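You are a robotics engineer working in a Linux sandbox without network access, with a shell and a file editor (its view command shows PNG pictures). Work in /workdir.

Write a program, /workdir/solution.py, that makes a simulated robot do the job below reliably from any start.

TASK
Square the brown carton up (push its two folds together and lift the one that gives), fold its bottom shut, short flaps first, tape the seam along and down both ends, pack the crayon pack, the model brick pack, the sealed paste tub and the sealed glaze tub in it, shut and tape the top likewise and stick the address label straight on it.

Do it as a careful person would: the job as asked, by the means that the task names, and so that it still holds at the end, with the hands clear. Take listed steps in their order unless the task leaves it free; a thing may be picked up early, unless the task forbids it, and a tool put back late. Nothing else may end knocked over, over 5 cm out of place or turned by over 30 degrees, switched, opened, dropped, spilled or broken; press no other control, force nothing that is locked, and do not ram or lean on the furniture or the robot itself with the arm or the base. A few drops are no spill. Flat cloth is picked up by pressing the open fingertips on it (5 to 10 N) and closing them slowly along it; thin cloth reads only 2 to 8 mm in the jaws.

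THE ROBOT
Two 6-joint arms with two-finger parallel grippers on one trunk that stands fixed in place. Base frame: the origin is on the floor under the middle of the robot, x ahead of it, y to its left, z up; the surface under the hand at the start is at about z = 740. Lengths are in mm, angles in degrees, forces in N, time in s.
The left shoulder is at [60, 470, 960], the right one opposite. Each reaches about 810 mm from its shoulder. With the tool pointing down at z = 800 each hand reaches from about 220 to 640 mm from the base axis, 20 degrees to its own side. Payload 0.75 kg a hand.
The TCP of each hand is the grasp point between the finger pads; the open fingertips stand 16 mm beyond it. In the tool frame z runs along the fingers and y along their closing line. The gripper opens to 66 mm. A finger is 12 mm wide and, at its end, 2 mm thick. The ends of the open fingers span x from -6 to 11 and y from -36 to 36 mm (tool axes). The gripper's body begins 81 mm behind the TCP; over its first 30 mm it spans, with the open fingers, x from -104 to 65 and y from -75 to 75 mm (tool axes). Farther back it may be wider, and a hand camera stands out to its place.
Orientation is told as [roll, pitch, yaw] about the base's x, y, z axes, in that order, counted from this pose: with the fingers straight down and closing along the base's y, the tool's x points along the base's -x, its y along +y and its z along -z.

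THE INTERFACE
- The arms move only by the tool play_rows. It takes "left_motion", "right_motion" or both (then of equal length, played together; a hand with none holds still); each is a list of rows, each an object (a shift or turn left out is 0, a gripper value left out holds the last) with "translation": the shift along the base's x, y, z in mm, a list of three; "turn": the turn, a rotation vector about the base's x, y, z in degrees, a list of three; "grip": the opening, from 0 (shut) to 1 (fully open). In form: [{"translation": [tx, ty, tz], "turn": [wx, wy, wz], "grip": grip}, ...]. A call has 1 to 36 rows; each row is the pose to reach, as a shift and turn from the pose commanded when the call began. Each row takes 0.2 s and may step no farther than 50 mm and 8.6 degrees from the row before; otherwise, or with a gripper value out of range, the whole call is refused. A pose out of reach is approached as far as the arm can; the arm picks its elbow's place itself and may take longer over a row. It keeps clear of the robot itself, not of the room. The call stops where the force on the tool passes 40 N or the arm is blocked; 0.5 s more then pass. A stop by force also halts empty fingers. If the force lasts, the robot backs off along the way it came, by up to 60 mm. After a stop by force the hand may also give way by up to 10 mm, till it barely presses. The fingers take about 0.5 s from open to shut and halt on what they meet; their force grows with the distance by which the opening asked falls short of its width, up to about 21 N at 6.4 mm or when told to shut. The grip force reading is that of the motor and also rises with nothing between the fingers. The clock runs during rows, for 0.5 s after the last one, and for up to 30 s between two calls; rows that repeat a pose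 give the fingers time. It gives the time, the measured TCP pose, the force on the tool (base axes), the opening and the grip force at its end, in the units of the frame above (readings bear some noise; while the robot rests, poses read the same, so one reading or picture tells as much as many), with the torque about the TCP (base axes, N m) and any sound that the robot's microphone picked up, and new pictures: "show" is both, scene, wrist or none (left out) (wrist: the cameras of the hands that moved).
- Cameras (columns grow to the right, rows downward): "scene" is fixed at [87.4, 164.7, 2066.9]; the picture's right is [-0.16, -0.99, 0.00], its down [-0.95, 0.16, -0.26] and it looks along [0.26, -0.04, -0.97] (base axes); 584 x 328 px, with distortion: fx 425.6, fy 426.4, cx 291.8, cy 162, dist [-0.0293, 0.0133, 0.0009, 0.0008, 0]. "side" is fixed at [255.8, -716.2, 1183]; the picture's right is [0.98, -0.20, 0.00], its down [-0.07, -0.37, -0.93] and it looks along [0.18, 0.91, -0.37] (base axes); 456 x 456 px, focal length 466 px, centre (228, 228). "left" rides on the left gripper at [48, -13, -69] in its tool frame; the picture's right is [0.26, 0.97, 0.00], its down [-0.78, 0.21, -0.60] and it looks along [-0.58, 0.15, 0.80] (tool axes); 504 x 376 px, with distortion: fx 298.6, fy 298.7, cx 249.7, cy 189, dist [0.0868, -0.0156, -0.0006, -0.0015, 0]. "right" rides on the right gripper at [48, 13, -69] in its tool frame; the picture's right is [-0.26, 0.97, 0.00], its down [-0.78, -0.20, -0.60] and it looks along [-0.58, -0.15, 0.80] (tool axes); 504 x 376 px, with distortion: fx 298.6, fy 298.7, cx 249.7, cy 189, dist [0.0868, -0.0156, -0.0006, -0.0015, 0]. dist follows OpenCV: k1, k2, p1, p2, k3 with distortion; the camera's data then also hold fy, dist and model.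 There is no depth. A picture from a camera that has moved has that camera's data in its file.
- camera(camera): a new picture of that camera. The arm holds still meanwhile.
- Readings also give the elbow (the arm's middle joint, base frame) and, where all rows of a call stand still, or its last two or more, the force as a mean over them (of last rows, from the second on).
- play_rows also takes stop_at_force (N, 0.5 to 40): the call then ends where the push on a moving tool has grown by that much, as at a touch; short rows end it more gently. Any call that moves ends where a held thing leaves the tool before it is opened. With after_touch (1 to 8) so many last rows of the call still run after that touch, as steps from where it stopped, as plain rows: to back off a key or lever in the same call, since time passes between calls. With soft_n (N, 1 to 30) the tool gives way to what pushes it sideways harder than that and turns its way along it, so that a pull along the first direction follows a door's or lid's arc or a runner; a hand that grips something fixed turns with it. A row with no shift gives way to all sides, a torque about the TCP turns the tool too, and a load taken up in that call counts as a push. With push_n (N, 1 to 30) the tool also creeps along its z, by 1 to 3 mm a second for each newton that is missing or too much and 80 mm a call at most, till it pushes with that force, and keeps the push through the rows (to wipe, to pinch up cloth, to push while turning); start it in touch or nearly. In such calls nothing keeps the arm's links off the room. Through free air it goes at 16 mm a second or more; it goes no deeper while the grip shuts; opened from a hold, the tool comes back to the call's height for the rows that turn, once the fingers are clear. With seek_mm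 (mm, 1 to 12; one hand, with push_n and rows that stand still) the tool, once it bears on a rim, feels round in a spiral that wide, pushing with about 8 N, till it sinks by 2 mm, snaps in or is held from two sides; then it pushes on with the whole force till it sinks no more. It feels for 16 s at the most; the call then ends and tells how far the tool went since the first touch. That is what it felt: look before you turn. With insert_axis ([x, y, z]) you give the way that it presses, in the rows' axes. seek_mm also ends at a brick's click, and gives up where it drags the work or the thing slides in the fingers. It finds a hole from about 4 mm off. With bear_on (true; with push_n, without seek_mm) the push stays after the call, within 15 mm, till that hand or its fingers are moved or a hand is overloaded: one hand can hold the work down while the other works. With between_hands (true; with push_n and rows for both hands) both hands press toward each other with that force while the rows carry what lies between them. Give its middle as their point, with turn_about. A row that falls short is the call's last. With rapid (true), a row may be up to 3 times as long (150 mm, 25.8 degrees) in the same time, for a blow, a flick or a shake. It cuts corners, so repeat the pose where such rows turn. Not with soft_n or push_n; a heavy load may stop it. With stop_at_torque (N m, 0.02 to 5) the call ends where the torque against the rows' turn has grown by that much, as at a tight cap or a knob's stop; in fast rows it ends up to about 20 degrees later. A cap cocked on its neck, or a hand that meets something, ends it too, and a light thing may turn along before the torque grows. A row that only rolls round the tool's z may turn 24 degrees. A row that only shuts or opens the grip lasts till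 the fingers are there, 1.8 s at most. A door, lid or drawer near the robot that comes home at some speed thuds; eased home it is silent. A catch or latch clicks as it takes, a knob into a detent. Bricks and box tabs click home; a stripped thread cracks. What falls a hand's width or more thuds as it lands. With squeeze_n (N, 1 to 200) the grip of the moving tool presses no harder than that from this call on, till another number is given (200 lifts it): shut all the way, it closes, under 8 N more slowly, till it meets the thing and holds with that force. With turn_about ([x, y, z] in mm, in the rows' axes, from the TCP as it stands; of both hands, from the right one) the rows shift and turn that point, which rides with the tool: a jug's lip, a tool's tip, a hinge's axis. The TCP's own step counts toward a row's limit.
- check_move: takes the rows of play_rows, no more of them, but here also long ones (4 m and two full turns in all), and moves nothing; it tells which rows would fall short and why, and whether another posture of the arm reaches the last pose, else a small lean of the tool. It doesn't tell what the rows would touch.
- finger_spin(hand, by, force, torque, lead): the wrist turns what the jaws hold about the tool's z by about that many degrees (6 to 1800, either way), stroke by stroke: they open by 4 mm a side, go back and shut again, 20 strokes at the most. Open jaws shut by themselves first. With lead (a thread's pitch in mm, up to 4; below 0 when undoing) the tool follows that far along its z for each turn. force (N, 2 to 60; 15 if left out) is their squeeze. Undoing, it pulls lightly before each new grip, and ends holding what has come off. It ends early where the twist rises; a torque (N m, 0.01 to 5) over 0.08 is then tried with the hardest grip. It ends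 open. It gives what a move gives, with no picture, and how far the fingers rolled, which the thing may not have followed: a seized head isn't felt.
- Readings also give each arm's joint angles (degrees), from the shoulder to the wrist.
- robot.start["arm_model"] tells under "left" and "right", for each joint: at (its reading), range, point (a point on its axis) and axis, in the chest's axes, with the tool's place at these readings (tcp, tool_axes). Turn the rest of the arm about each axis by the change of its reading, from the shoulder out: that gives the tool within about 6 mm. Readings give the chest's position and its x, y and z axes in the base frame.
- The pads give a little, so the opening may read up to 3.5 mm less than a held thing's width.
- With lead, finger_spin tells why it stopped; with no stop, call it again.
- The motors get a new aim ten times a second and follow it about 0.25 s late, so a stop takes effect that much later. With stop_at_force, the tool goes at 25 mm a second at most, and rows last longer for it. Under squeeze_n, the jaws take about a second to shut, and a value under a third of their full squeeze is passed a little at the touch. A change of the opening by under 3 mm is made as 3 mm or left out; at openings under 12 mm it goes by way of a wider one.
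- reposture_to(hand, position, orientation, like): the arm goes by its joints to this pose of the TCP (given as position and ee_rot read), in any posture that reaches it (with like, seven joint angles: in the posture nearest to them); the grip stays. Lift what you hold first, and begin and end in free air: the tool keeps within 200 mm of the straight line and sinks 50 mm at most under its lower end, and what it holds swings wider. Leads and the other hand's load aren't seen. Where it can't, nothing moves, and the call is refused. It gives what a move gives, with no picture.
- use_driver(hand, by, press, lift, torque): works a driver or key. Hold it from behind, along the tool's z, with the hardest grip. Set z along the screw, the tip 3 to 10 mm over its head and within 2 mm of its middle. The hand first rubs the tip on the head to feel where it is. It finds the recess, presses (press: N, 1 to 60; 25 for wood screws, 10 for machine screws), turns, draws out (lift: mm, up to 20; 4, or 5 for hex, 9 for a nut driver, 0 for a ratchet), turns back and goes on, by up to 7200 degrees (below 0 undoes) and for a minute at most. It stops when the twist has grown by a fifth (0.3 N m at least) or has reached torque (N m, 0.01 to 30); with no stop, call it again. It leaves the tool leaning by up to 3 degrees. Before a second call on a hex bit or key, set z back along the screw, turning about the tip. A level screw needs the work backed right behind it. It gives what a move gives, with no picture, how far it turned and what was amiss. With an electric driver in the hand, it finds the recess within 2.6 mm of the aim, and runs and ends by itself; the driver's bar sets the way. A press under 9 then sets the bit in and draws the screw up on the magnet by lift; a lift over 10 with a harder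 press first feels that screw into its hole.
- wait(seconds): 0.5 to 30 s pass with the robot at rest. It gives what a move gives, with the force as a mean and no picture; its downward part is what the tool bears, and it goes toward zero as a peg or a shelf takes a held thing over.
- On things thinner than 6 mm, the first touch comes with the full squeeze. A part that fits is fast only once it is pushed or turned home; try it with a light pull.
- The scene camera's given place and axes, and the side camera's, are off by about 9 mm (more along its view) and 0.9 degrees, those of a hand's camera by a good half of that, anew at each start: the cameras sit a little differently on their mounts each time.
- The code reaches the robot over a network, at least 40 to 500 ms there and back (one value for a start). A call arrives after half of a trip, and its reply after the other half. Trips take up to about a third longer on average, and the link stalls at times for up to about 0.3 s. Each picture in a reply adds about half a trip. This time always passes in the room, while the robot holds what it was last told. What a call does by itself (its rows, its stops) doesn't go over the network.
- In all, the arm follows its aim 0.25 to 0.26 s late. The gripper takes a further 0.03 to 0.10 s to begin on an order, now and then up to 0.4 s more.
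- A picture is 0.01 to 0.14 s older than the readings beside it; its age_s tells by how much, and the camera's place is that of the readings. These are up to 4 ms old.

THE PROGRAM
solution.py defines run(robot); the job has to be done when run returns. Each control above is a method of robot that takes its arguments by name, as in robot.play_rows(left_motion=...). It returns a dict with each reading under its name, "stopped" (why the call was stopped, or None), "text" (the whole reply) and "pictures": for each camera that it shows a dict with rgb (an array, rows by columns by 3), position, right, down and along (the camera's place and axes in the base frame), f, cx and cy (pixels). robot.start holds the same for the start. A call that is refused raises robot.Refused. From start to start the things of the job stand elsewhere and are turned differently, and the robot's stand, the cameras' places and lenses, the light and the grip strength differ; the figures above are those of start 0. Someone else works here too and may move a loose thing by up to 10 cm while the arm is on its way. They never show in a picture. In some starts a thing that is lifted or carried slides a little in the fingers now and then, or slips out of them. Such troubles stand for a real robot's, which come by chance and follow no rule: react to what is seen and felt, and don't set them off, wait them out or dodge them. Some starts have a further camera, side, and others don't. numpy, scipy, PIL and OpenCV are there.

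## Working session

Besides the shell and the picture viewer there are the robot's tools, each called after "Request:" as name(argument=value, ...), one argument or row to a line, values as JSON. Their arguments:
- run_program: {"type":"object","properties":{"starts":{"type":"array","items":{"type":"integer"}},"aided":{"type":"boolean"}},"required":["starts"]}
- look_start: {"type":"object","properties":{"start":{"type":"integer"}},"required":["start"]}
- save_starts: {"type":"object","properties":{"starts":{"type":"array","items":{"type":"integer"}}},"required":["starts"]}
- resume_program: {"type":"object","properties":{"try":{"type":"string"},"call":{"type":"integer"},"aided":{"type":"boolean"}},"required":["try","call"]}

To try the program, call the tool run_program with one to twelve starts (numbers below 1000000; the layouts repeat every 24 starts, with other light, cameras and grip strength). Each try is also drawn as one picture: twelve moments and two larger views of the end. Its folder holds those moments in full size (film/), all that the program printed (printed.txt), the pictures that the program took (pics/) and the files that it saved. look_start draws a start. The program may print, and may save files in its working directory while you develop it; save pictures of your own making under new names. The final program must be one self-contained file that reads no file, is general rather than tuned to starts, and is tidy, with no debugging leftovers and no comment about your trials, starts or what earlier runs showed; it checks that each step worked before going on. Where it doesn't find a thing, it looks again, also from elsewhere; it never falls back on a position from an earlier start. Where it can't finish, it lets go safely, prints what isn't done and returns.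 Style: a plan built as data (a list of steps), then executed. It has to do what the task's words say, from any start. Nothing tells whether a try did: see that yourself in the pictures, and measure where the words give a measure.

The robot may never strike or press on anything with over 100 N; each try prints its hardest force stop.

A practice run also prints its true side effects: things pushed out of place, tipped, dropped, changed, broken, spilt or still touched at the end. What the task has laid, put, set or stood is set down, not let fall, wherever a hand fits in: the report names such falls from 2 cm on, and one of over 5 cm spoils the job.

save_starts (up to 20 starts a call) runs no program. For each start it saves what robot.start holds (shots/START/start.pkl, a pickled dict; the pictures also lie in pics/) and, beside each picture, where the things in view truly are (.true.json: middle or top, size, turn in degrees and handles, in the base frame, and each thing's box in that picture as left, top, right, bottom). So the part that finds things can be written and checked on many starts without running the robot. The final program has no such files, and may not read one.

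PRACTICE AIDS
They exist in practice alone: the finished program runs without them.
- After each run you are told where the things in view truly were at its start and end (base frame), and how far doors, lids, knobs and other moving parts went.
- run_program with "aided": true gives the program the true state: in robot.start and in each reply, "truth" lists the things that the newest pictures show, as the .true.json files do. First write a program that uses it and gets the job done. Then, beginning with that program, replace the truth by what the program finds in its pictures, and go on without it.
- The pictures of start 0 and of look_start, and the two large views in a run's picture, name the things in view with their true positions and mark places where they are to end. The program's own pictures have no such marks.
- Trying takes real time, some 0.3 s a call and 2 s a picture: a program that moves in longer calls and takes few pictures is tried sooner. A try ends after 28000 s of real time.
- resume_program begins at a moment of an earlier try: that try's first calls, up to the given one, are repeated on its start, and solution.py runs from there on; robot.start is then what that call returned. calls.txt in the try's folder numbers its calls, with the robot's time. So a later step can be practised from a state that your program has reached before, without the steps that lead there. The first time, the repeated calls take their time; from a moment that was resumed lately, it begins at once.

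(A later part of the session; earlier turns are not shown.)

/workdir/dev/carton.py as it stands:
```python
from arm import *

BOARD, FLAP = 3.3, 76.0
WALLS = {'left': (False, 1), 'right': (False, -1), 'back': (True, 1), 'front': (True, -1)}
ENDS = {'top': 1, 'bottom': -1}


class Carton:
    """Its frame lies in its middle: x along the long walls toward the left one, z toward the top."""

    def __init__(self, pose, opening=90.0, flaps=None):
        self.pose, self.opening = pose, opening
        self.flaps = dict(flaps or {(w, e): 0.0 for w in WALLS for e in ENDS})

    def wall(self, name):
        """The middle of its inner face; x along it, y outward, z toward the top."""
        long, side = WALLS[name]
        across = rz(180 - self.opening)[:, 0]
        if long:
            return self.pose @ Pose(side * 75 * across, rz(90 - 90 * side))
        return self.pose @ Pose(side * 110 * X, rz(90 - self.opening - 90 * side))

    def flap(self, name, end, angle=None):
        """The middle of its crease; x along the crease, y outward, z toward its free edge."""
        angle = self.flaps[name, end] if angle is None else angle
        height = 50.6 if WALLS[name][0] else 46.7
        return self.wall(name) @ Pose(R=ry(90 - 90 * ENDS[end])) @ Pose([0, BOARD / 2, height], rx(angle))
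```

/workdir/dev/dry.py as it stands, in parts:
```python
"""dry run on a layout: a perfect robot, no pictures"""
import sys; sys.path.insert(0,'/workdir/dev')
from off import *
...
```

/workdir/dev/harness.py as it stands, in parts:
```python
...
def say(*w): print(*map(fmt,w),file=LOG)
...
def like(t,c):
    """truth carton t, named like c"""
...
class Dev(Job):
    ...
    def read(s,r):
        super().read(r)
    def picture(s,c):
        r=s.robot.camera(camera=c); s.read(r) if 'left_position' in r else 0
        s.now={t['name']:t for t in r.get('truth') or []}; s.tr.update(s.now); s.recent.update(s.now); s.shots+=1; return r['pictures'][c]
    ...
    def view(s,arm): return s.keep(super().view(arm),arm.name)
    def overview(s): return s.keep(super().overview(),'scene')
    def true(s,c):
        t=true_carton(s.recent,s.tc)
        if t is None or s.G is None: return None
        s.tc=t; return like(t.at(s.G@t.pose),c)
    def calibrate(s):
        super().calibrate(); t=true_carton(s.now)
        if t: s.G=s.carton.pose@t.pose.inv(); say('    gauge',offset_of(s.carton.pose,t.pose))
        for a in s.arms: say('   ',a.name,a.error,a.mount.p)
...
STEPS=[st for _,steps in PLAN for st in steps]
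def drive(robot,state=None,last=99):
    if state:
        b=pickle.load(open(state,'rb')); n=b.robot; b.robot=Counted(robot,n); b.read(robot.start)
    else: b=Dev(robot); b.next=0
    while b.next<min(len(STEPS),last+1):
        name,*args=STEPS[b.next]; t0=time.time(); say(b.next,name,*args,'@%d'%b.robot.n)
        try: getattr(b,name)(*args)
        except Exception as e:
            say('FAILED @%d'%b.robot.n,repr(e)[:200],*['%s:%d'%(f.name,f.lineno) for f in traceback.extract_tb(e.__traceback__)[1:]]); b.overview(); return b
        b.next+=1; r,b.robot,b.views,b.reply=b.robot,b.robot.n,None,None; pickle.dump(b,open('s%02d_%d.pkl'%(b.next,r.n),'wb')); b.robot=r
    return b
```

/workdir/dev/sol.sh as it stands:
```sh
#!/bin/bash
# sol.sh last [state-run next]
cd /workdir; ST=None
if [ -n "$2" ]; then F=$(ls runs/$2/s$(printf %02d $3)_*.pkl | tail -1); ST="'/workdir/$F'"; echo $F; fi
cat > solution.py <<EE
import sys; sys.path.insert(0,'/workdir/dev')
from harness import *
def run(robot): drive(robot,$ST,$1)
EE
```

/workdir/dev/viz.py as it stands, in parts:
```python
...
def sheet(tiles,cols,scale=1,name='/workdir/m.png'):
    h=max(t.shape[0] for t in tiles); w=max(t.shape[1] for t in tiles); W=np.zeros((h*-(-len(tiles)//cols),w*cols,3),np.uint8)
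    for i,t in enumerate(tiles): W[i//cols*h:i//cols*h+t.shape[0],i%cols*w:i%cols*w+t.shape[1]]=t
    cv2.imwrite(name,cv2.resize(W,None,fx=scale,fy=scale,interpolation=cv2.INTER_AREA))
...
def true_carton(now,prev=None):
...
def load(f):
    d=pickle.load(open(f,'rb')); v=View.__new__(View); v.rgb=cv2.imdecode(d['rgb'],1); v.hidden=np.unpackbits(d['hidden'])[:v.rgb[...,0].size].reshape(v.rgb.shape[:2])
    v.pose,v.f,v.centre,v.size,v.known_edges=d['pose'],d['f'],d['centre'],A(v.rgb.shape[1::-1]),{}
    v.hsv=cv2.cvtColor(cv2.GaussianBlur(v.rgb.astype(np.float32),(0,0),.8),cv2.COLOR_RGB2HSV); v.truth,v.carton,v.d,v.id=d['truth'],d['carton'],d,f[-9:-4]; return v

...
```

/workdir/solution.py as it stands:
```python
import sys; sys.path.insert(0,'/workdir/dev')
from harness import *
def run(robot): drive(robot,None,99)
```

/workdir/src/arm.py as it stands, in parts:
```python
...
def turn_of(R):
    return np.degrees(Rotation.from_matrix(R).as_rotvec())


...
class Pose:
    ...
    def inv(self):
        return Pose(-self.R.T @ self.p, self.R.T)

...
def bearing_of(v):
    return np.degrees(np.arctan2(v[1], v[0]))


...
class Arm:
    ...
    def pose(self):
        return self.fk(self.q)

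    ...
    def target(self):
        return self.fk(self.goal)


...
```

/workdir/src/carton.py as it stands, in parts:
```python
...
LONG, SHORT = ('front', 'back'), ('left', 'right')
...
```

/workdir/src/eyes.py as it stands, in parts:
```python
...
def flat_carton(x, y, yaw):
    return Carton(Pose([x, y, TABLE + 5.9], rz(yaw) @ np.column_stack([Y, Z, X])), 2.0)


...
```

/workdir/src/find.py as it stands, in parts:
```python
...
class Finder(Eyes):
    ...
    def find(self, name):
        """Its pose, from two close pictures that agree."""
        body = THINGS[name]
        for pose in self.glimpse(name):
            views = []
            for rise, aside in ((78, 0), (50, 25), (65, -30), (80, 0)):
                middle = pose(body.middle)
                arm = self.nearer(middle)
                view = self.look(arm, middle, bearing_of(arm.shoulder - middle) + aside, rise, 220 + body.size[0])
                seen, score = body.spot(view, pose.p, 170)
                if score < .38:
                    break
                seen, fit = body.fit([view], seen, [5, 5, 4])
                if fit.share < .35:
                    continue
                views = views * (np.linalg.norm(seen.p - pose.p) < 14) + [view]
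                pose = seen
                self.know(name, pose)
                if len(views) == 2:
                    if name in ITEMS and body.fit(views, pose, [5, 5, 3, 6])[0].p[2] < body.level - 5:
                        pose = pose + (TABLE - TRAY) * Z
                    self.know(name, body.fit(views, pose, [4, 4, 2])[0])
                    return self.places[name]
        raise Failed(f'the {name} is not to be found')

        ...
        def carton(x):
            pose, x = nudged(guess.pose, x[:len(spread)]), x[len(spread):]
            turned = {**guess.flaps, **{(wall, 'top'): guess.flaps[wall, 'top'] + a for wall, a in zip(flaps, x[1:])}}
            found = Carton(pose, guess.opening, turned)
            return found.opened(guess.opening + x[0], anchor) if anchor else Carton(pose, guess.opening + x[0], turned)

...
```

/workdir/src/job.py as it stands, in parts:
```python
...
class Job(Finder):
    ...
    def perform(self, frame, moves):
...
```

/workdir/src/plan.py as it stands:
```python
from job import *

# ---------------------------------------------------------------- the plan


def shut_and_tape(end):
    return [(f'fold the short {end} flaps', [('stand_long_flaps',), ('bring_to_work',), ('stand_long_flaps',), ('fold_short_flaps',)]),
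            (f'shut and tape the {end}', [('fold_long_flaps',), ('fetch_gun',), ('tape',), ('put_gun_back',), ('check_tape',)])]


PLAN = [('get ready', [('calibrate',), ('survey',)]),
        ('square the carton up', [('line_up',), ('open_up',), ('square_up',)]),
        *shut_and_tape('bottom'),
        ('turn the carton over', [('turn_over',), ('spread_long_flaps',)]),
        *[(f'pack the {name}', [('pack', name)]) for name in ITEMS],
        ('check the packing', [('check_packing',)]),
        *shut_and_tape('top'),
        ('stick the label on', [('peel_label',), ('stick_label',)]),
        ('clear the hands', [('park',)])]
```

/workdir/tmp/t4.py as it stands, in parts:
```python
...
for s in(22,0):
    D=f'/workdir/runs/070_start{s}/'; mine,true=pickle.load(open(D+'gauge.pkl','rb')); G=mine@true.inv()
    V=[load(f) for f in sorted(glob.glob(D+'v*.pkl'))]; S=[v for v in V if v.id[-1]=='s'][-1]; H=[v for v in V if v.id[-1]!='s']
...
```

Request:
run_program(
  starts=[22],
  aided=true,
)

```text
start 22: the program ran to its end; ended at 170 s after 78 calls; force stops 0; side effects: none; picture: runs/071_start22/film.png
truly, at the start (base frame, mm): crayon pack middle [305.0, 290.0, 758.0], turned -90.0 degrees; brown carton inside top [350.0, -10.0, 818.0], turned -90.0 degrees; model brick pack middle [395.0, 200.0, 765.0], turned -90.0 degrees; sealed paste tub middle [395.0, 310.0, 768.0], turned -90.0 degrees; sealed glaze tub middle [305.0, 182.0, 767.0], turned -90.0 degrees; address label middle [529.0, 245.0, 815.0], turned -90.0 degrees; label feeder middle [555.0, 245.0, 777.0], turned -90.0 degrees; brown carton left bottom flap middle [310.0, 25.0, 748.0], turned to 0.0 degrees (shut 90.0, open 0.0); brown carton front bottom flap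 middle [306.0, -10.0, 742.0], turned to 0.0 degrees (shut 90.0, open 0.0); brown carton left wall middle [395.0, 25.0, 748.0], turned to 2.0 degrees (shut 90.0, open 0.0); order parts board middle [350.0, 250.0, 744.0], turned -90.0 degrees; brown carton back wall middle [395.0, -160.0, 751.0], turned to 178.0 degrees (shut 90.0, open 0.0); brown carton back bottom flap middle [306.0, -160.0, 751.0], turned to 0.0 degrees (shut 90.0, open 0.0); brown carton left top flap middle [480.0, 25.0, 748.0], turned to 0.0 degrees (shut 90.0, open 0.0); brown carton front top flap middle [484.0, -10.0, 742.0], turned to 0.0 degrees (shut 90.0, open 0.0); brown carton right bottom flap middle [310.0, -195.0, 744.0], turned to -0.0 degrees (shut 90.0, open 0.0)
truly, at the end (base frame, mm): brown carton middle [395.0, -10.0, 742.0], turned -90.0 degrees; crayon pack middle [305.0, 290.0, 758.0], turned -90.0 degrees; brown carton inside top [350.0, -10.0, 818.0], turned -90.0 degrees; model brick pack middle [395.0, 200.0, 765.0], turned -90.0 degrees; sealed paste tub middle [395.0, 310.0, 768.0], turned -90.0 degrees; sealed glaze tub middle [305.0, 182.0, 767.0], turned -90.0 degrees; address label middle [529.0, 245.0, 815.0], turned -90.0 degrees; red tape gun middle [421.0, -395.0, 769.0], turned 0.0 degrees; order parts board middle [350.0, 250.0, 744.0], turned -90.0 degrees; brown carton right wall middle [395.0, -195.0, 744.0], turned to 2.0 degrees (shut 90.0, open 0.0); brown carton right bottom flap middle [310.0, -195.0, 744.0], turned to -0.0 degrees (shut 90.0, open 0.0); brown carton right top flap middle [480.0, -195.0, 744.0], turned to -0.0 degrees (shut 90.0, open 0.0); brown carton back wall middle [395.0, -160.0, 751.0], turned to 178.0 degrees (shut 90.0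, open 0.0); brown carton back bottom flap middle [306.0, -160.0, 751.0], turned to 0.0 degrees (shut 90.0, open 0.0); folded t-shirt middle [420.0, -663.0, 771.0], turned -89.0 degrees; brown carton back top flap middle [484.0, -160.0, 751.0], turned to 0.0 degrees (shut 90.0, open 0.0)
truly, parts that move: brown carton left bottom flap turns from 90 (shut) to 0 (open) degrees: 0 at the start, 0 to 0 on the way, 0 at the end; brown carton front bottom flap turns from 90 (shut) to 0 (open) degrees: 0 at the start, 0 to 0 on the way, 0 at the end; brown carton left wall turns from 90 (shut) to 0 (open) degrees: 2 at the start, 2 to 2 on the way, 2 at the end; brown carton back wall turns from 90 (shut) to 0 (open) degrees: 178 at the start, 178 to 178 on the way, 178 at the end; brown carton back bottom flap turns from 90 (shut) to 0 (open) degrees: 0 at the start, 0 to 0 on the way, 0 at the end; brown carton left top flap turns from 90 (shut) to 0 (open) degrees: 0 at the start, 0 to 0 on the way, 0 at the end; brown carton front top flap turns from 90 (shut) to 0 (open) degrees: 0 at the start, 0 to 0 on the way, 0 at the end; brown carton right bottom flap turns from 90 (shut) to 0 (open) degrees: -0 at the start, -0 to -0 on the way, -0 at the end
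```

```bash
cd /workdir; cat runs/071_start22/log.txt; ls runs/071_start22 | head -30; tail -5 runs/071_start22/calls.txt | cut -c1-200
```

```text
0 calibrate @0
    calibration misfits [0.2 0.4 0.5 0.3 0.6 0.6 0.2 0.5 0.5 0.9 0.9 2.2 1.8 1.2 1.5 0.7 0.7 1.2]
    calibration misfits [0.2 0.4 0.5 0.3 0.6 0.6 0.2 0.5 0.5 0.7 1.2 1.9 0.8 0.9 0.5 0.7 1.2]
    gauge [ 4.8 -9.  -1.1 -3.1 -1.7  0. ]
    left [ 0.2  0.1 -0.3  2.8 -3.6  0.1  0.  -0.4 -1.   0.1 -0. ] [ 40.6 -15.8 -58.2]
    right [ 0.2  0.   0.1 -3.7  0.5 -2.7 -0.1  0.4 -1.9 -0.1 -0.2] [ 49.    9.5 -71.1]
1 survey @72
FAILED @77 TypeError("can't multiply sequence by non-int of type 'numpy.bool'") survey:67 find:64 find:41
calls.txt
film
film.png
log.txt
pics
printed.txt
s01_72.pkl
solution.py
v0008s.pkl
v0072s.pkl
v0073s.pkl
v0074s.pkl
v0077r.pkl
v0078s.pkl
74 164.7 s camera
75 167.7 s play_rows
76 168.5 s reposture_to
77 168.6 s camera
78 169.6 s camera
```

```bash
cd /workdir; grep -h "left\|gauge\|right" runs/070_start22/log.txt | head -8; python3 - <<'E'
s=open('src/find.py').read()
s=s.replace("views = views * (np.linalg.norm(seen.p - pose.p) < 14) + [view]","views = views + [view] if np.linalg.norm(seen.p - pose.p) < 14 else [view]")
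open('src/find.py','w').write(s)
import sys; sys.path.insert(0,'dev')
from viz import *
for f in ('0008s','0072s'):
    v=load(f'runs/071_start22/v{f}.pkl'); t=true_carton(v.truth); print(t.pose.p,turn_of(t.pose.R@np.column_stack([Y,Z,X]).T),t.rms,t.opening,t.seen)
E
grep -n "\* (" src/*.py | grep "\] \*" | cut -c1-200; dev/sol.sh 99 071_start22 1
```

```text
left [ 0.3  0.5 -0.5  2.7 -3.6  0.3 -0.1 -0.2 -0.8 -0.2 -0.1] [ 40.7 -15.7 -58.8]
right [ 0.2 -0.   0.1 -3.6  0.5 -2.7  0.1  0.2 -1.3 -0.2 -0.1] [ 49.    9.6 -71. ]
[394.9 -85.  749. ] [ 1.7 -0.   0. ] 0.39563748016036016 2.0 {('right', 'top'), ('back', 'bottom'), ('back', None), ('right', 'bottom'), ('right', None)}
[394.7 -85.  749. ] [ 1.7 -0.   0. ] 0.23931369357649146 2.0 {('back', None), ('right', 'bottom'), ('right', None), ('back', 'bottom')}
src/arm.py:235:            track = list(track) + [track[-1]] * (count + hold - len(track))
src/arm.py:285:        paths = {arm: [arm.target] + p + [p[-1]] * (legs - len(p)) for arm, p in paths.items()}
src/carton.py:108:                plain += [1 if key in LONG else 3] * (like.opening < 20)
src/carton.py:110:                plain = [0] * (abs(like.flaps[key]) < 20)
src/sight.py:139:    return lines[..., number, 0, :] * (1 - share[:, None]) + lines[..., number, 1, :] * share[:, None]
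src/world.py:86:                        tips += [tree[-1]] * (share == 1)
runs/071_start22/s01_72.pkl
```

```bash
cd /workdir; python3 - <<'E'
s=open('dev/harness.py').read()
s=s.replace("        if t: s.G=s.carton.pose@t.pose.inv();","        if t: t=flat_carton(*t.pose.p[:2],bearing_of(t.pose.R[:,2])); s.G=s.carton.pose@t.pose.inv();")
open('dev/harness.py','w').write(s)
s=open('src/carton.py').read()
s=s.replace("plain += [1 if key in LONG else 3] * (like.opening < 20)","plain += [1 if key in LONG else 3] if like.opening < 20 else []")
s=s.replace("plain = [0] * (abs(like.flaps[key]) < 20)","plain = [0] if abs(like.flaps[key]) < 20 else []")
open('src/carton.py','w').write(s)
s=open('src/world.py').read()
s=s.replace("tips += [tree[-1]] * (share == 1)","tips += tree[-1:] if share == 1 else []")
open('src/world.py','w').write(s)
E
dev/sol.sh 99; cat tmp/dry.txt | cut -c1-330
```

```text
1 33s 601 [473. -32.  -0.] 7 | [473. -32.   0.] 7 | [424. -46.] 12 | [ 412. -131.  113.] 8 | fold_long_flaps:3 l239 arm | [363.  -2.  95.] 6 | stand_long_flaps:-3 l214 arm | [ 412. -127.  114.] 6
3 9s 183 [500. -33.   0.] 9 | [432. -52.] 12 | [ 412. -131.  113.] 8 | fold_long_flaps:3 l239 arm | FAILED fetch_gun Unreachable('the right arm cannot reach') ['fetch_gun:253', 'travel:77']
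4 39s 591 [488. -51.  -1.] 9 | [437. -62.] 11 | [ 412. -131.  113.] 8 | fold_long_flaps:3 l239 arm | [345.  -6.  96.] 8 | stand_long_flaps:-3 l214 arm | [ 412. -127.  114.] 6
5 16s 184 [472. -54.   0.] 2 | [424. -46.] 12 | [ 412. -131.  113.] 8 | fold_long_flaps:3 l239 arm | FAILED fetch_gun Unreachable('the right arm cannot reach') ['fetch_gun:253', 'travel:77']
6 44s 600 [482. -28.   0.] 9 | [424. -46.] 12 | [ 412. -131.  113.] 8 | fold_long_flaps:3 l239 arm | [365.  -0.  94.] 6 | stand_long_flaps:-3 l214 arm | [ 412. -127.  114.] 6
```

Request:
run_program(
  starts=[22],
  aided=true,
)

```text
start 22: the program ran to its end; ended at 812 s after 427 calls; force stops 0; side effects: carton front bottom is still touched; tape gun is still touched; picture: runs/072_start22/film.png
truly, at the start (base frame, mm): crayon pack middle [305.0, 290.0, 758.0], turned -90.0 degrees; brown carton inside top [350.0, -10.0, 818.0], turned -90.0 degrees; model brick pack middle [395.0, 200.0, 765.0], turned -90.0 degrees; sealed paste tub middle [395.0, 310.0, 768.0], turned -90.0 degrees; sealed glaze tub middle [305.0, 182.0, 767.0], turned -90.0 degrees; address label middle [529.0, 245.0, 815.0], turned -90.0 degrees; label feeder middle [555.0, 245.0, 777.0], turned -90.0 degrees; brown carton left bottom flap middle [310.0, 25.0, 748.0], turned to 0.0 degrees (shut 90.0, open 0.0); brown carton front bottom flap middle [306.0, -10.0, 742.0], turned to 0.0 degrees (shut 90.0, open 0.0); brown carton left wall middle [395.0, 25.0, 748.0], turned to 2.0 degrees (shut 90.0, open 0.0); order parts board middle [350.0, 250.0, 744.0], turned -90.0 degrees; brown carton back wall middle [395.0, -160.0, 751.0], turned to 178.0 degrees (shut 90.0, open 0.0); brown carton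 back bottom flap middle [306.0, -160.0, 751.0], turned to 0.0 degrees (shut 90.0, open 0.0); brown carton left top flap middle [480.0, 25.0, 748.0], turned to 0.0 degrees (shut 90.0, open 0.0); brown carton front top flap middle [484.0, -10.0, 742.0], turned to 0.0 degrees (shut 90.0, open 0.0); brown carton right bottom flap middle [310.0, -195.0, 744.0], turned to -0.0 degrees (shut 90.0, open 0.0)
truly, at the end (base frame, mm): brown carton middle [358.0, -192.0, 866.0], turned -68.0 degrees; crayon pack middle [305.0, 290.0, 758.0], turned -90.0 degrees; brown carton inside top [430.0, -163.0, 911.0], turned -68.0 degrees; model brick pack middle [395.0, 200.0, 765.0], turned -90.0 degrees; sealed paste tub middle [395.0, 310.0, 768.0], turned -90.0 degrees; sealed glaze tub middle [305.0, 182.0, 767.0], turned -90.0 degrees; address label middle [529.0, 245.0, 815.0], turned -90.0 degrees; brown carton left bottom flap middle [402.0, -94.0, 911.0], turned to 93.2 degrees (shut 90.0, open 0.0); brown carton left wall middle [387.0, -59.0, 866.0], turned to 90.4 degrees (shut 90.0, open 0.0); red tape gun middle [445.0, -234.0, 1071.0], turned 177.0 degrees; brown carton front bottom flap middle [394.0, -178.0, 917.0], turned to 90.6 degrees (shut 90.0, open 0.0); brown carton back bottom flap middle [472.0, -144.0, 940.0], turned to 52.9 degrees (shut 90.0, open 0.0); brown carton left top flap middle [387.0, -59.0, 781.0], turned to 0.0 degrees (shut 90.0, open 0.0); brown carton back wall middle [500.0, -133.0, 866.0], turned to 89.6 degrees (shut 90.0, open 0.0); brown carton right bottom flap middle [457.0, -231.0, 910.0], turned to 94.1 degrees (shut 90.0, open 0.0); brown carton front top flap middle [359.0, -192.0, 778.0], turned to 0.9 degrees (shut 90.0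, open 0.0)
truly, parts that move: brown carton left bottom flap turns from 90 (shut) to 0 (open) degrees: 0 at the start, -0.2 to 153.9 on the way, 93.2 at the end; brown carton front bottom flap turns from 90 (shut) to 0 (open) degrees: 0 at the start, -1.1 to 90.6 on the way, 90.6 at the end; brown carton left wall turns from 90 (shut) to 0 (open) degrees: 2 at the start, 2 to 135 on the way, 90.4 at the end; brown carton back wall turns from 90 (shut) to 0 (open) degrees: 178 at the start, 45 to 178 on the way, 89.6 at the end; brown carton back bottom flap turns from 90 (shut) to 0 (open) degrees: 0 at the start, -2.9 to 90.4 on the way, 52.9 at the end; brown carton left top flap turns from 90 (shut) to 0 (open) degrees: 0 at the start, 0 to 0 on the way, 0 at the end; brown carton front top flap turns from 90 (shut) to 0 (open) degrees: 0 at the start, -1.9 to 1.4 on the way, 0.9 at the end; brown carton right bottom flap turns from 90 (shut) to 0 (open) degrees: -0 at the start, -0.1 to 155.4 on the way, 94.1 at the end
```

```bash
cd /workdir; cat runs/072_start22/log.txt | cut -c1-220
```

```text
0 calibrate @0
    calibration misfits [0.4 0.3 0.6 0.6 0.6 0.3 0.6 0.6 0.3 0.5 1.1 1.8 2.1 1.6 1.7 0.9 0.7 1.1]
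    gauge [  5.1 -10.2  -1.1   0.    0.    0. ]
    left [ 0.3  0.6 -0.7  2.8 -3.5  0.3 -0.1  0.  -0.5 -0.  -0.2] [ 40.6 -16.  -58. ]
    right [ 0.1  0.1  0.1 -3.6  0.6 -2.7  0.1  0.  -2.  -0.1 -0.1] [ 49.    9.5 -71.4]
1 survey @72
    find tape gun 80 [ 561. -457.  769.] err [0.1 1.8 0.  0.1]
2 line_up @80
    carton 0083l [399. -95. 745.] 89 open 2 [0. 0. 0. 0.] share 0.96/622  err [-0.8  0.3  0.2 -0.7 -0.1 -0. ] -0 [0. 0. 0. 0.]
    carton 0109l [478. -96. 746.] 90 open 2 [0. 0. 0. 0.] share 0.97/600  err [-0.7  0.1  0.1 -0.4 -0.1  0. ] -0 [ 0. -0.  0.  0.]
3 open_up @114
    carton 0157l [485. -67. 792.] 89 open 41 [0. 0. 0. 0.] share 0.78/557  err [-0.6 -0.   0.1 -0.7 -0.  -0. ] -0 [ 0. -0.  0.  0.]
4 square_up @161
    carton 0179l [413. -62. 910.] 91 open 123 [0. 0. 0. 0.] share 0.72/342  err [-0.2 -0.7  0.2 -0.  -0.2 -0.4] 0 [-0.  1. -0. -2.]
    carton 0209l [426. -54. 876.] 90 open 89 [0. 0. 0. 0.] share 0.71/366  err [ 0.3 -0.9  0.3 -0.3  0.4 -0.3] 0 [ 2.  1. -0. -2.]
    carton 0216l [425. -52. 867.] 90 open 90 [0. 0. 0. 0.] share 0.68/601  err [-0.3 -0.1  0.2  0.2 -0.   0. ] 0 [ 1.  1. -0. -1.]
5 stand_long_flaps @221
6 bring_to_work @221
    carton 0235l [ 412. -127.  867.] 115 open 91 [ 0.  0. -1. -0.] share 0.65/520  err [ 0.6 -0.4  0.1  0.2  0.  -0.1] 0 [ 1.  1. -0. -1.]
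7 stand_long_flaps @240
8 fold_short_flaps @240
    carton 0263l [ 413. -131.  867.] 115 open 91 [51. 58. -1. -0.] share 0.68/615  err [-0.7  0.7  0.1  0.1  0.  -0.1] 0 [50. 58. -0. -1.]
    carton 0290l [ 414. -133.  867.] 115 open 91 [60. 58. -1. -0.] share 0.69/608  err [-0.2  0.4  0.3  0.1 -0.  -0. ] 0 [59. 58.  1. -1.]
    STOP 309 stopped in row 3 (right hand): the held thing left the tool; the commanded pose is now the measured one
    STOP 313 stopped in row 5 (right hand): the held thing left the tool; the commanded pose is now the measured one
    STOP 317 stopped in row 3 (right hand): the held thing left the tool; the commanded pose is now the measured one
    STOP 321 stopped in row 2 (left hand): the held thing left the tool; the commanded pose is now the measured one
    carton 0331l [ 414. -136.  867.] 115 open 90 [93. 95.  0. -1.] share 0.71/615  err [-1.2 -0.   0.   0.2 -0.  -0.1] -0 [93. 94.  1. -1.]
9 fold_long_flaps @336
    carton 0380r [ 417. -139.  867.] 111 open 90 [90 90 90 90] share 0.28/139 BAD err [-15.8  37.2  -0.1   0.    0.1   0.1] -2 [93. 94. 90. 53.]
    carton 0380r [ 432. -177.  867.] 110 open 92 [90 90 90 90] share 0.50/288  err [-1.3 -0.8 -0.4  0.   0.1  0.1] -0 [93. 94. 90. 53.]
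10 fetch_gun @381
    find tape gun 387 [ 561. -457.  769.] err [0.2 1.9 0.  0.1]
    confirm tape gun 391 [ 560. -458.  769.] err [-0.4  1.3  0.   0.1]
11 tape @395
    grip 0400l pitch 7.0 [2.  0.  4.5] share 0.58/68 err [-1.8 -3.9  1.6] [-3.5 -5.5  0.9]
    grip 0405l pitch 7.4 [1.5 0.  4. ] share 0.46/54 err [-1.8 -2.8  1.1] [-2.9 -5.8  0.4]
     413 heard: rip
     416 heard: rip
     418 heard: rip
FAILED @426 Unreachable('left') tape:285 perform:63 move:299 tracks:292 ik:163 solve:141
```

```bash
cd /workdir; sed -n 336,380p runs/072_start22/calls.txt | cut -c1-100 | paste - - - | column -t | cut -c1-200; ls runs/072_start22/film; cat > dev/sv.py <<'E'
"""sv.py run cols scale ids... : show saved views"""
import sys; sys.path.insert(0,'/workdir/dev')
from viz import *
import eyes
D=sorted(glob.glob('/workdir/runs/%s*'%sys.argv[1]))[0] if '_' not in sys.argv[1] else '/workdir/runs/'+sys.argv[1]
T=[]
for i in sys.argv[4:]:
  for f in sorted(glob.glob(D+'/v*%s*.pkl'%i.rjust(4,'0'))):
    v=load(f); im=v.rgb[:,:,::-1].copy(); im=np.ascontiguousarray(im[::-1,::-1]) if v.id[-1]!='s' else im; cv2.putText(im,v.id,(4,14),0,.5,(0,255,255),1); T.append(im)
sheet(T,int(sys.argv[2]),float(sys.argv[3]))
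E
python3 dev/sv.py 072 3 .9 0379 0380 0381 0400 0405 0427
```

```text
00_0s.png
01_41s.png
02_105s.png
03_161s.png
04_204s.png
05_289s.png
06_383s.png
07_515s.png
08_574s.png
09_639s.png
10_760s.png
11_812s.pngbash: column: command not found
```

View /workdir/m.png

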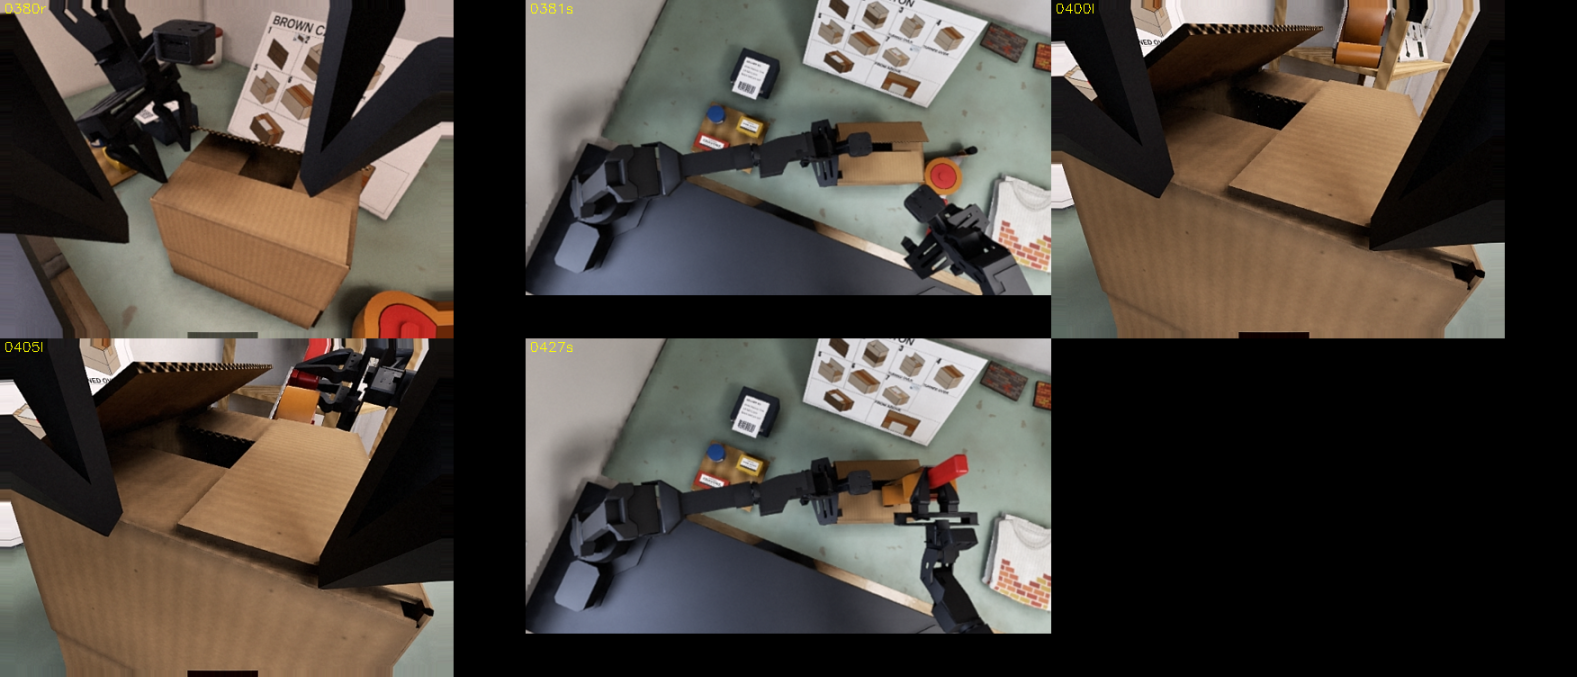

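```bash
cd /workdir; python3 - <<'E'
s=open('dev/harness.py').read()
s=s.replace("STEPS=[","""    def perform(s,frame,moves):
        if not TRACE[0]: return super().perform(frame,moves)
        for m in moves:
            super().perform(frame,[m]); snd=s.sounds; s.recent={}; v=s.overview() if TRACE[0]!='side' else None
            for c in TRACE[1:]:
                if c=='side': cv2.imwrite('side%04d.png'%s.robot.n,s.picture('side')['rgb'][:,:,::-1])
                else: s.view(s.L if c=='left' else s.R)
            t=s.true(s.carton); F=s.carton.pose; s.sounds=snd
            hands=['%s%s%s g%.0f'%(a.name[0],str(F.inv()(a.target([2.8,0,16])).round()).replace('.',''),str(((a.pose([2.8,0,16])-a.target([2.8,0,16]))@F.R).round()).replace('.',''),a.gap) for k,a in enumerate(s.arms) if m.poses[k]]
            say('     .',s.robot.n,*hands,*(['c',F.inv()(t.pose.p).round(),turn_of(F.R.T@t.pose.R).round(),'%.0f'%t.opening,A([t.flaps[w,'top'] for w in WALLS]).round()] if t else []))
TRACE=[None]
STEPS=[""")
s=s.replace("def drive(robot,state=None,last=99):","def drive(robot,state=None,last=99,trace=(),cams=()):")
s=s.replace("        try: getattr(b,name)(*args)","        TRACE[:]=[b.next in trace,*cams]\n        try: getattr(b,name)(*args)")
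open('dev/harness.py','w').write(s)
s=open('dev/sol.sh').read()
s=s.replace("drive(robot,$ST,$1)","drive(robot,$ST,$1,[$4],'$5'.split())")
open('dev/sol.sh','w').write(s)
E
dev/sol.sh 9 072_start22 9 9; cut -c1-250 tmp/dry.txt | tail -n +6
```

```text
runs/072_start22/s09_336.pkl
7 38s 602 [483.   8.  -1.] 9 | [483.   8.   0.] 9 | [424. -46.] 12 | [ 412. -131.  113.] 8 | fold_long_flaps:3 l239 arm | [365.  -0.  94.] 6 | stand_long_flaps:-3 l214 arm | [ 412. -127.  114.] 6
8 13s 183 [481. -27.  -1.] 9 | [482. -27.  -1.] 9 | [424. -46.] 12 | [ 412. -131.  113.] 8 | fold_long_flaps:3 l239 arm | FAILED fetch_gun Unreachable('the right arm cannot reach') ['fetch_gun:253', 'travel:77']
9 31s 602 [486.  -9.   7.] 8 | [485.  -9.   5.] 7 | [437. -62.] 11 | [ 412. -131.  113.] 8 | fold_long_flaps:3 l239 arm | [363.  -8.  97.] 2 | stand_long_flaps:-3 l214 arm | [ 412. -127.  114.] 6
10 22s 324 [492.  -5.  -2.] 9 | [496.  -1.  -2.] 9 | [429. -49.] 12 | [ 412. -131.  113.] 8 | fold_long_flaps:3 l239 arm | [365.  -2.  95.] 4 | FAILED pack Failed('there is no room to pack the crayon pack') ['pack:371', 'plan_packing:364']
11 39s 599 [483. -29.  -1.] 9 | [483. -29.   0.] 9 | [424. -46.] 12 | [ 412. -131.  113.] 8 | fold_long_flaps:3 l239 arm | [365.  -2.  95.] 5 | stand_long_flaps:-3 l214 arm | [ 412. -127.  114.] 6
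12 32s 603 [477. -10.  -2.] 7 | [480.  -4.  -5.] 9 | [424. -46.] 12 | [ 412. -131.  113.] 8 | fold_long_flaps:3 l239 arm | [365.  -0.  94.] 6 | stand_long_flaps:-3 l214 arm | [ 412. -127.  114.] 6
13 11s 183 [483. -26.  -1.] 9 | [483. -26.   0.] 9 | [424. -46.] 12 | [ 412. -131.  113.] 8 | fold_long_flaps:3 l239 arm | FAILED fetch_gun Unreachable('the right arm cannot reach') ['fetch_gun:253', 'travel:77']
14 34s 602 [482. -30.  -1.] 9 | [482. -29.  -1.] 9 | [424. -46.] 12 | [ 412. -131.  113.] 8 | fold_long_flaps:3 l239 arm | [350.  -6.  95.] 7 | stand_long_flaps:-3 l214 arm | [ 412. -127.  114.] 6 | peel_label:2 l406 bench
15 31s 601 [482. -29.  -1.] 9 | [482. -29.   0.] 9 | [427. -56.] 11 | [ 412. -131.  113.] 8 | fold_long_flaps:3 l239 arm | [363.  -2.  95.] 6 | stand_long_flaps:-3 l214 arm | [ 412. -127.  114.] 6
16 29s 605 [483.  38.  -1.] 9 | [483.  38.   0.] 9 | [424. -46.] 12 | [ 411. -120.  115.] 6 | fold_long_flaps:3 l239 arm | [371.  -3.  95.] 2 | turn_over:0 r332 tape gun | stand_long_flaps:-3 l214 arm | [ 413. -121.  115.] 5
17 30s 602 [483. -11.  -1.] 9 | [483. -11.   0.] 9 | [424. -46.] 12 | [ 412. -131.  113.] 8 | fold_long_flaps:3 l239 arm | [366.  -1.  90.] 5 | stand_long_flaps:-3 l214 arm | [ 412. -127.  114.] 6
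18 11s 183 [483. -25.  -1.] 9 | [483. -25.   0.] 9 | [424. -46.] 12 | [ 412. -131.  113.] 8 | fold_long_flaps:3 l239 arm | FAILED fetch_gun Unreachable('the right arm cannot reach') ['fetch_gun:253', 'travel:77']
19 30s 589 [479. -51.  -3.] 8 | [424. -46.] 12 | [ 412. -131.  113.] 8 | fold_long_flaps:3 l239 arm | [354.   8.  95.] 10 | stand_long_flaps:-3 l214 arm | [ 412. -127.  114.] 6
20 1s 32 [483. -43.   0.] 9 | FAILED open_up Unreachable('right [ 45.  -8. 149.  75.  -1.  16.]') ['open_up:128', 'perform:63', 'move:299', 'tracks:294']
21 29s 601 [482. -35.   0.] 9 | [424. -46.] 12 | [ 412. -131.  113.] 8 | fold_long_flaps:3 l239 arm | [354.   8.  95.] 11 | stand_long_flaps:-3 l214 arm | [ 412. -127.  114.] 6
```

Request:
resume_program(
  try="072_start22",
  call=336,
  aided=true,
)

```text
start 22: the program ran to its end; ended at 724 s after 65 calls; force stops 0; side effects: carton front bottom is still touched; picture: runs/073_start22/film.png
truly, at the start (base frame, mm): crayon pack middle [305.0, 290.0, 758.0], turned -90.0 degrees; brown carton inside top [350.0, -10.0, 818.0], turned -90.0 degrees; model brick pack middle [395.0, 200.0, 765.0], turned -90.0 degrees; sealed paste tub middle [395.0, 310.0, 768.0], turned -90.0 degrees; sealed glaze tub middle [305.0, 182.0, 767.0], turned -90.0 degrees; address label middle [529.0, 245.0, 815.0], turned -90.0 degrees; label feeder middle [555.0, 245.0, 777.0], turned -90.0 degrees; brown carton left bottom flap middle [310.0, 25.0, 748.0], turned to 0.0 degrees (shut 90.0, open 0.0); brown carton front bottom flap middle [306.0, -10.0, 742.0], turned to 0.0 degrees (shut 90.0, open 0.0); brown carton left wall middle [395.0, 25.0, 748.0], turned to 2.0 degrees (shut 90.0, open 0.0); order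 parts board middle [350.0, 250.0, 744.0], turned -90.0 degrees; brown carton back wall middle [395.0, -160.0, 751.0], turned to 178.0 degrees (shut 90.0, open 0.0); brown carton back bottom flap middle [306.0, -160.0, 751.0], turned to 0.0 degrees (shut 90.0, open 0.0); brown carton left top flap middle [480.0, 25.0, 748.0], turned to 0.0 degrees (shut 90.0, open 0.0); brown carton front top flap middle [484.0, -10.0, 742.0], turned to 0.0 degrees (shut 90.0, open 0.0); brown carton right bottom flap middle [310.0, -195.0, 744.0], turned to -0.0 degrees (shut 90.0, open 0.0)
truly, at the end (base frame, mm): brown carton middle [353.0, -194.0, 866.0], turned -68.0 degrees; crayon pack middle [305.0, 290.0, 758.0], turned -90.0 degrees; brown carton inside top [425.0, -166.0, 911.0], turned -68.0 degrees; model brick pack middle [395.0, 200.0, 765.0], turned -90.0 degrees; sealed paste tub middle [395.0, 310.0, 768.0], turned -90.0 degrees; sealed glaze tub middle [305.0, 182.0, 767.0], turned -90.0 degrees; address label middle [529.0, 245.0, 815.0], turned -90.0 degrees; brown carton left bottom flap middle [397.0, -99.0, 911.0], turned to 93.0 degrees (shut 90.0, open 0.0); brown carton left wall middle [385.0, -64.0, 866.0], turned to 88.3 degrees (shut 90.0, open 0.0); brown carton front bottom flap middle [389.0, -180.0, 917.0], turned to 90.4 degrees (shut 90.0, open 0.0); brown carton back bottom flap middle [469.0, -152.0, 940.0], turned to 53.2 degrees (shut 90.0, open 0.0); brown carton left top flap middle [385.0, -64.0, 781.0], turned to 0.0 degrees (shut 90.0, open 0.0); brown carton back wall middle [498.0, -141.0, 867.0], turned to 91.7 degrees (shut 90.0, open 0.0); brown carton right bottom flap middle [454.0, -236.0, 911.0], turned to 94.0 degrees (shut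 90.0, open 0.0); brown carton front top flap middle [355.0, -193.0, 778.0], turned to 1.9 degrees (shut 90.0, open 0.0); brown carton back top flap middle [498.0, -141.0, 778.0], turned to 0.5 degrees (shut 90.0, open 0.0)
truly, parts that move: brown carton left bottom flap turns from 90 (shut) to 0 (open) degrees: 0 at the start, -0.2 to 153.9 on the way, 93 at the end; brown carton front bottom flap turns from 90 (shut) to 0 (open) degrees: 0 at the start, -1.1 to 90.4 on the way, 90.4 at the end; brown carton left wall turns from 90 (shut) to 0 (open) degrees: 2 at the start, 2 to 135 on the way, 88.3 at the end; brown carton back wall turns from 90 (shut) to 0 (open) degrees: 178 at the start, 45 to 178 on the way, 91.7 at the end; brown carton back bottom flap turns from 90 (shut) to 0 (open) degrees: 0 at the start, -2.9 to 90.4 on the way, 53.2 at the end; brown carton left top flap turns from 90 (shut) to 0 (open) degrees: 0 at the start, 0 to 0 on the way, 0 at the end; brown carton front top flap turns from 90 (shut) to 0 (open) degrees: 0 at the start, -2.4 to 1.9 on the way, 1.9 at the end; brown carton right bottom flap turns from 90 (shut) to 0 (open) degrees: -0 at the start, -0.1 to 155.4 on the way, 94 at the end
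```

```bash
cd /workdir; cat runs/073_start22/log.txt | cut -c1-220
```

```text
9 fold_long_flaps @336
     . 349 l[-13  98 120][ 1 -0  1] g0 r[ 13 -98 120][ 0 -0  0] g0 c [-1. -1. -0.] [ 0. -0. -0.] 90 [93. 94.  1. -1.]
     . 351 l[-12  75 112][ -1 -13   2] g0 r[ 12 -75 112][1 1 5] g0 c [-0. -6. -0.] [-0.  0. -0.] 90 [93. 94. 13. 12.]
     . 353 l[ -9  61 108][-0 -7  2] g0 r[  9 -61 108][3 2 4] g0 c [ 1. -5. -0.] [ 0. -0. -1.] 91 [93. 94. 21. 23.]
     . 355 l[ -4  49 101][-0 -6  2] g0 r[  4 -49 101][7 1 3] g0 c [ 2. -5. -0.] [ 0.  0. -1.] 93 [93. 94. 32. 34.]
     . 357 l[ 0 38 91][-2  5  4] g0 r[ -0 -38  91][9 1 3] g0 c [ 2. -5. -0.] [ 0. -0. -1.] 93 [93. 94. 37. 48.]
     . 359 l[ 4 31 79][-1 10  7] g0 r[ -4 -31  79][6 0 2] g0 c [ 2. -6. -0.] [-0.  0. -1.] 93 [93. 94. 45. 64.]
     . 361 l[ 6 26 66][-2  9 11] g0 r[ -6 -26  66][1 0 2] g0 c [ 1. -7. -0.] [-0. -0. -1.] 93 [93. 94. 59. 77.]
     . 363 l[ 7 26 52][-2  6  6] g0 r[ -7 -26  52][ 1 -0  3] g0 c [ 2. -8. -0.] [ 0.  0. -1.] 93 [93. 94. 85. 90.]
     . 365 l[ 7 27 50][-1  3  3] g0 r[ -7 -27  50][ 1 -1  4] g0 c [ 2. -9. -0.] [ 0. -0. -1.] 93 [93. 94. 90. 90.]
     . 367 l[ 5 27 81][ 0  6 -4] g0 c [ 1. -9. -0.] [ 0. -0. -1.] 93 [93. 94. 59. 90.]
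     . 369 l[ 5 44 99][ 1  1 -7] g0 c [ 1. -9. -0.] [ 0. -0. -1.] 93 [93. 94. 52. 90.]
     . 371 l[  5  62 107][ 1  0 -7] g0 c [ 1. -9. -0.] [ 0. -0. -1.] 93 [93. 94. 52. 90.]
     . 373 l[ 55  72 142][-1 -0 -3] g0 c [ 1. -9. -0.] [ 0. -0. -1.] 93 [93. 94. 52. 90.]
     . 384 l[68 26 95][ 1 -0 -1] g66 c [-42.  -2.  -0.] [ 0. -0. -2.] 93 [93. 94. 52. 68.]
     . 386 l[68 14 84][  3   4 -13] g66 c [-42.  -2.  -0.] [-0.  0. -2.] 93 [93. 94. 52. 68.]
     . 388 l[68  7 75][  2   6 -11] g66 c [-42.  -2.  -0.] [-0.  0. -3.] 92 [93. 94. 61. 68.]
     . 390 l[68  2 65][ 2  7 -9] g66 c [-43.  -2.  -0.] [-0. -0. -3.] 92 [93. 94. 76. 67.]
     . 392 l[68  0 54][ 2  7 -5] g66 c [-43.  -2.  -0.] [-0. -0. -3.] 92 [93. 94. 90. 67.]
     . 394 l[68  0 54][ 2  7 -5] g66 c [-43.  -2.  -0.] [-0.  0. -3.] 92 [93. 94. 90. 67.]
     . 396 r[-47 -27  90][-2 -0 -8] g0 c [-43.  -2.  -0.] [-0.  0. -3.] 92 [93. 94. 90. 62.]
    carton 0400r [ 412. -138.  867.] 110 open 90 [90 90 90 90] share 0.27/135 BAD err [-16.9  39.9  -0.1   0.1   0.    0.2] -2 [93. 94. 90. 53.]
    carton 0400r [ 428. -179.  867.] 110 open 91 [90 90 90 90] share 0.50/285  err [-1.6 -0.8 -0.6  0.1  0.   0.2] -0 [93. 94. 90. 53.]
```

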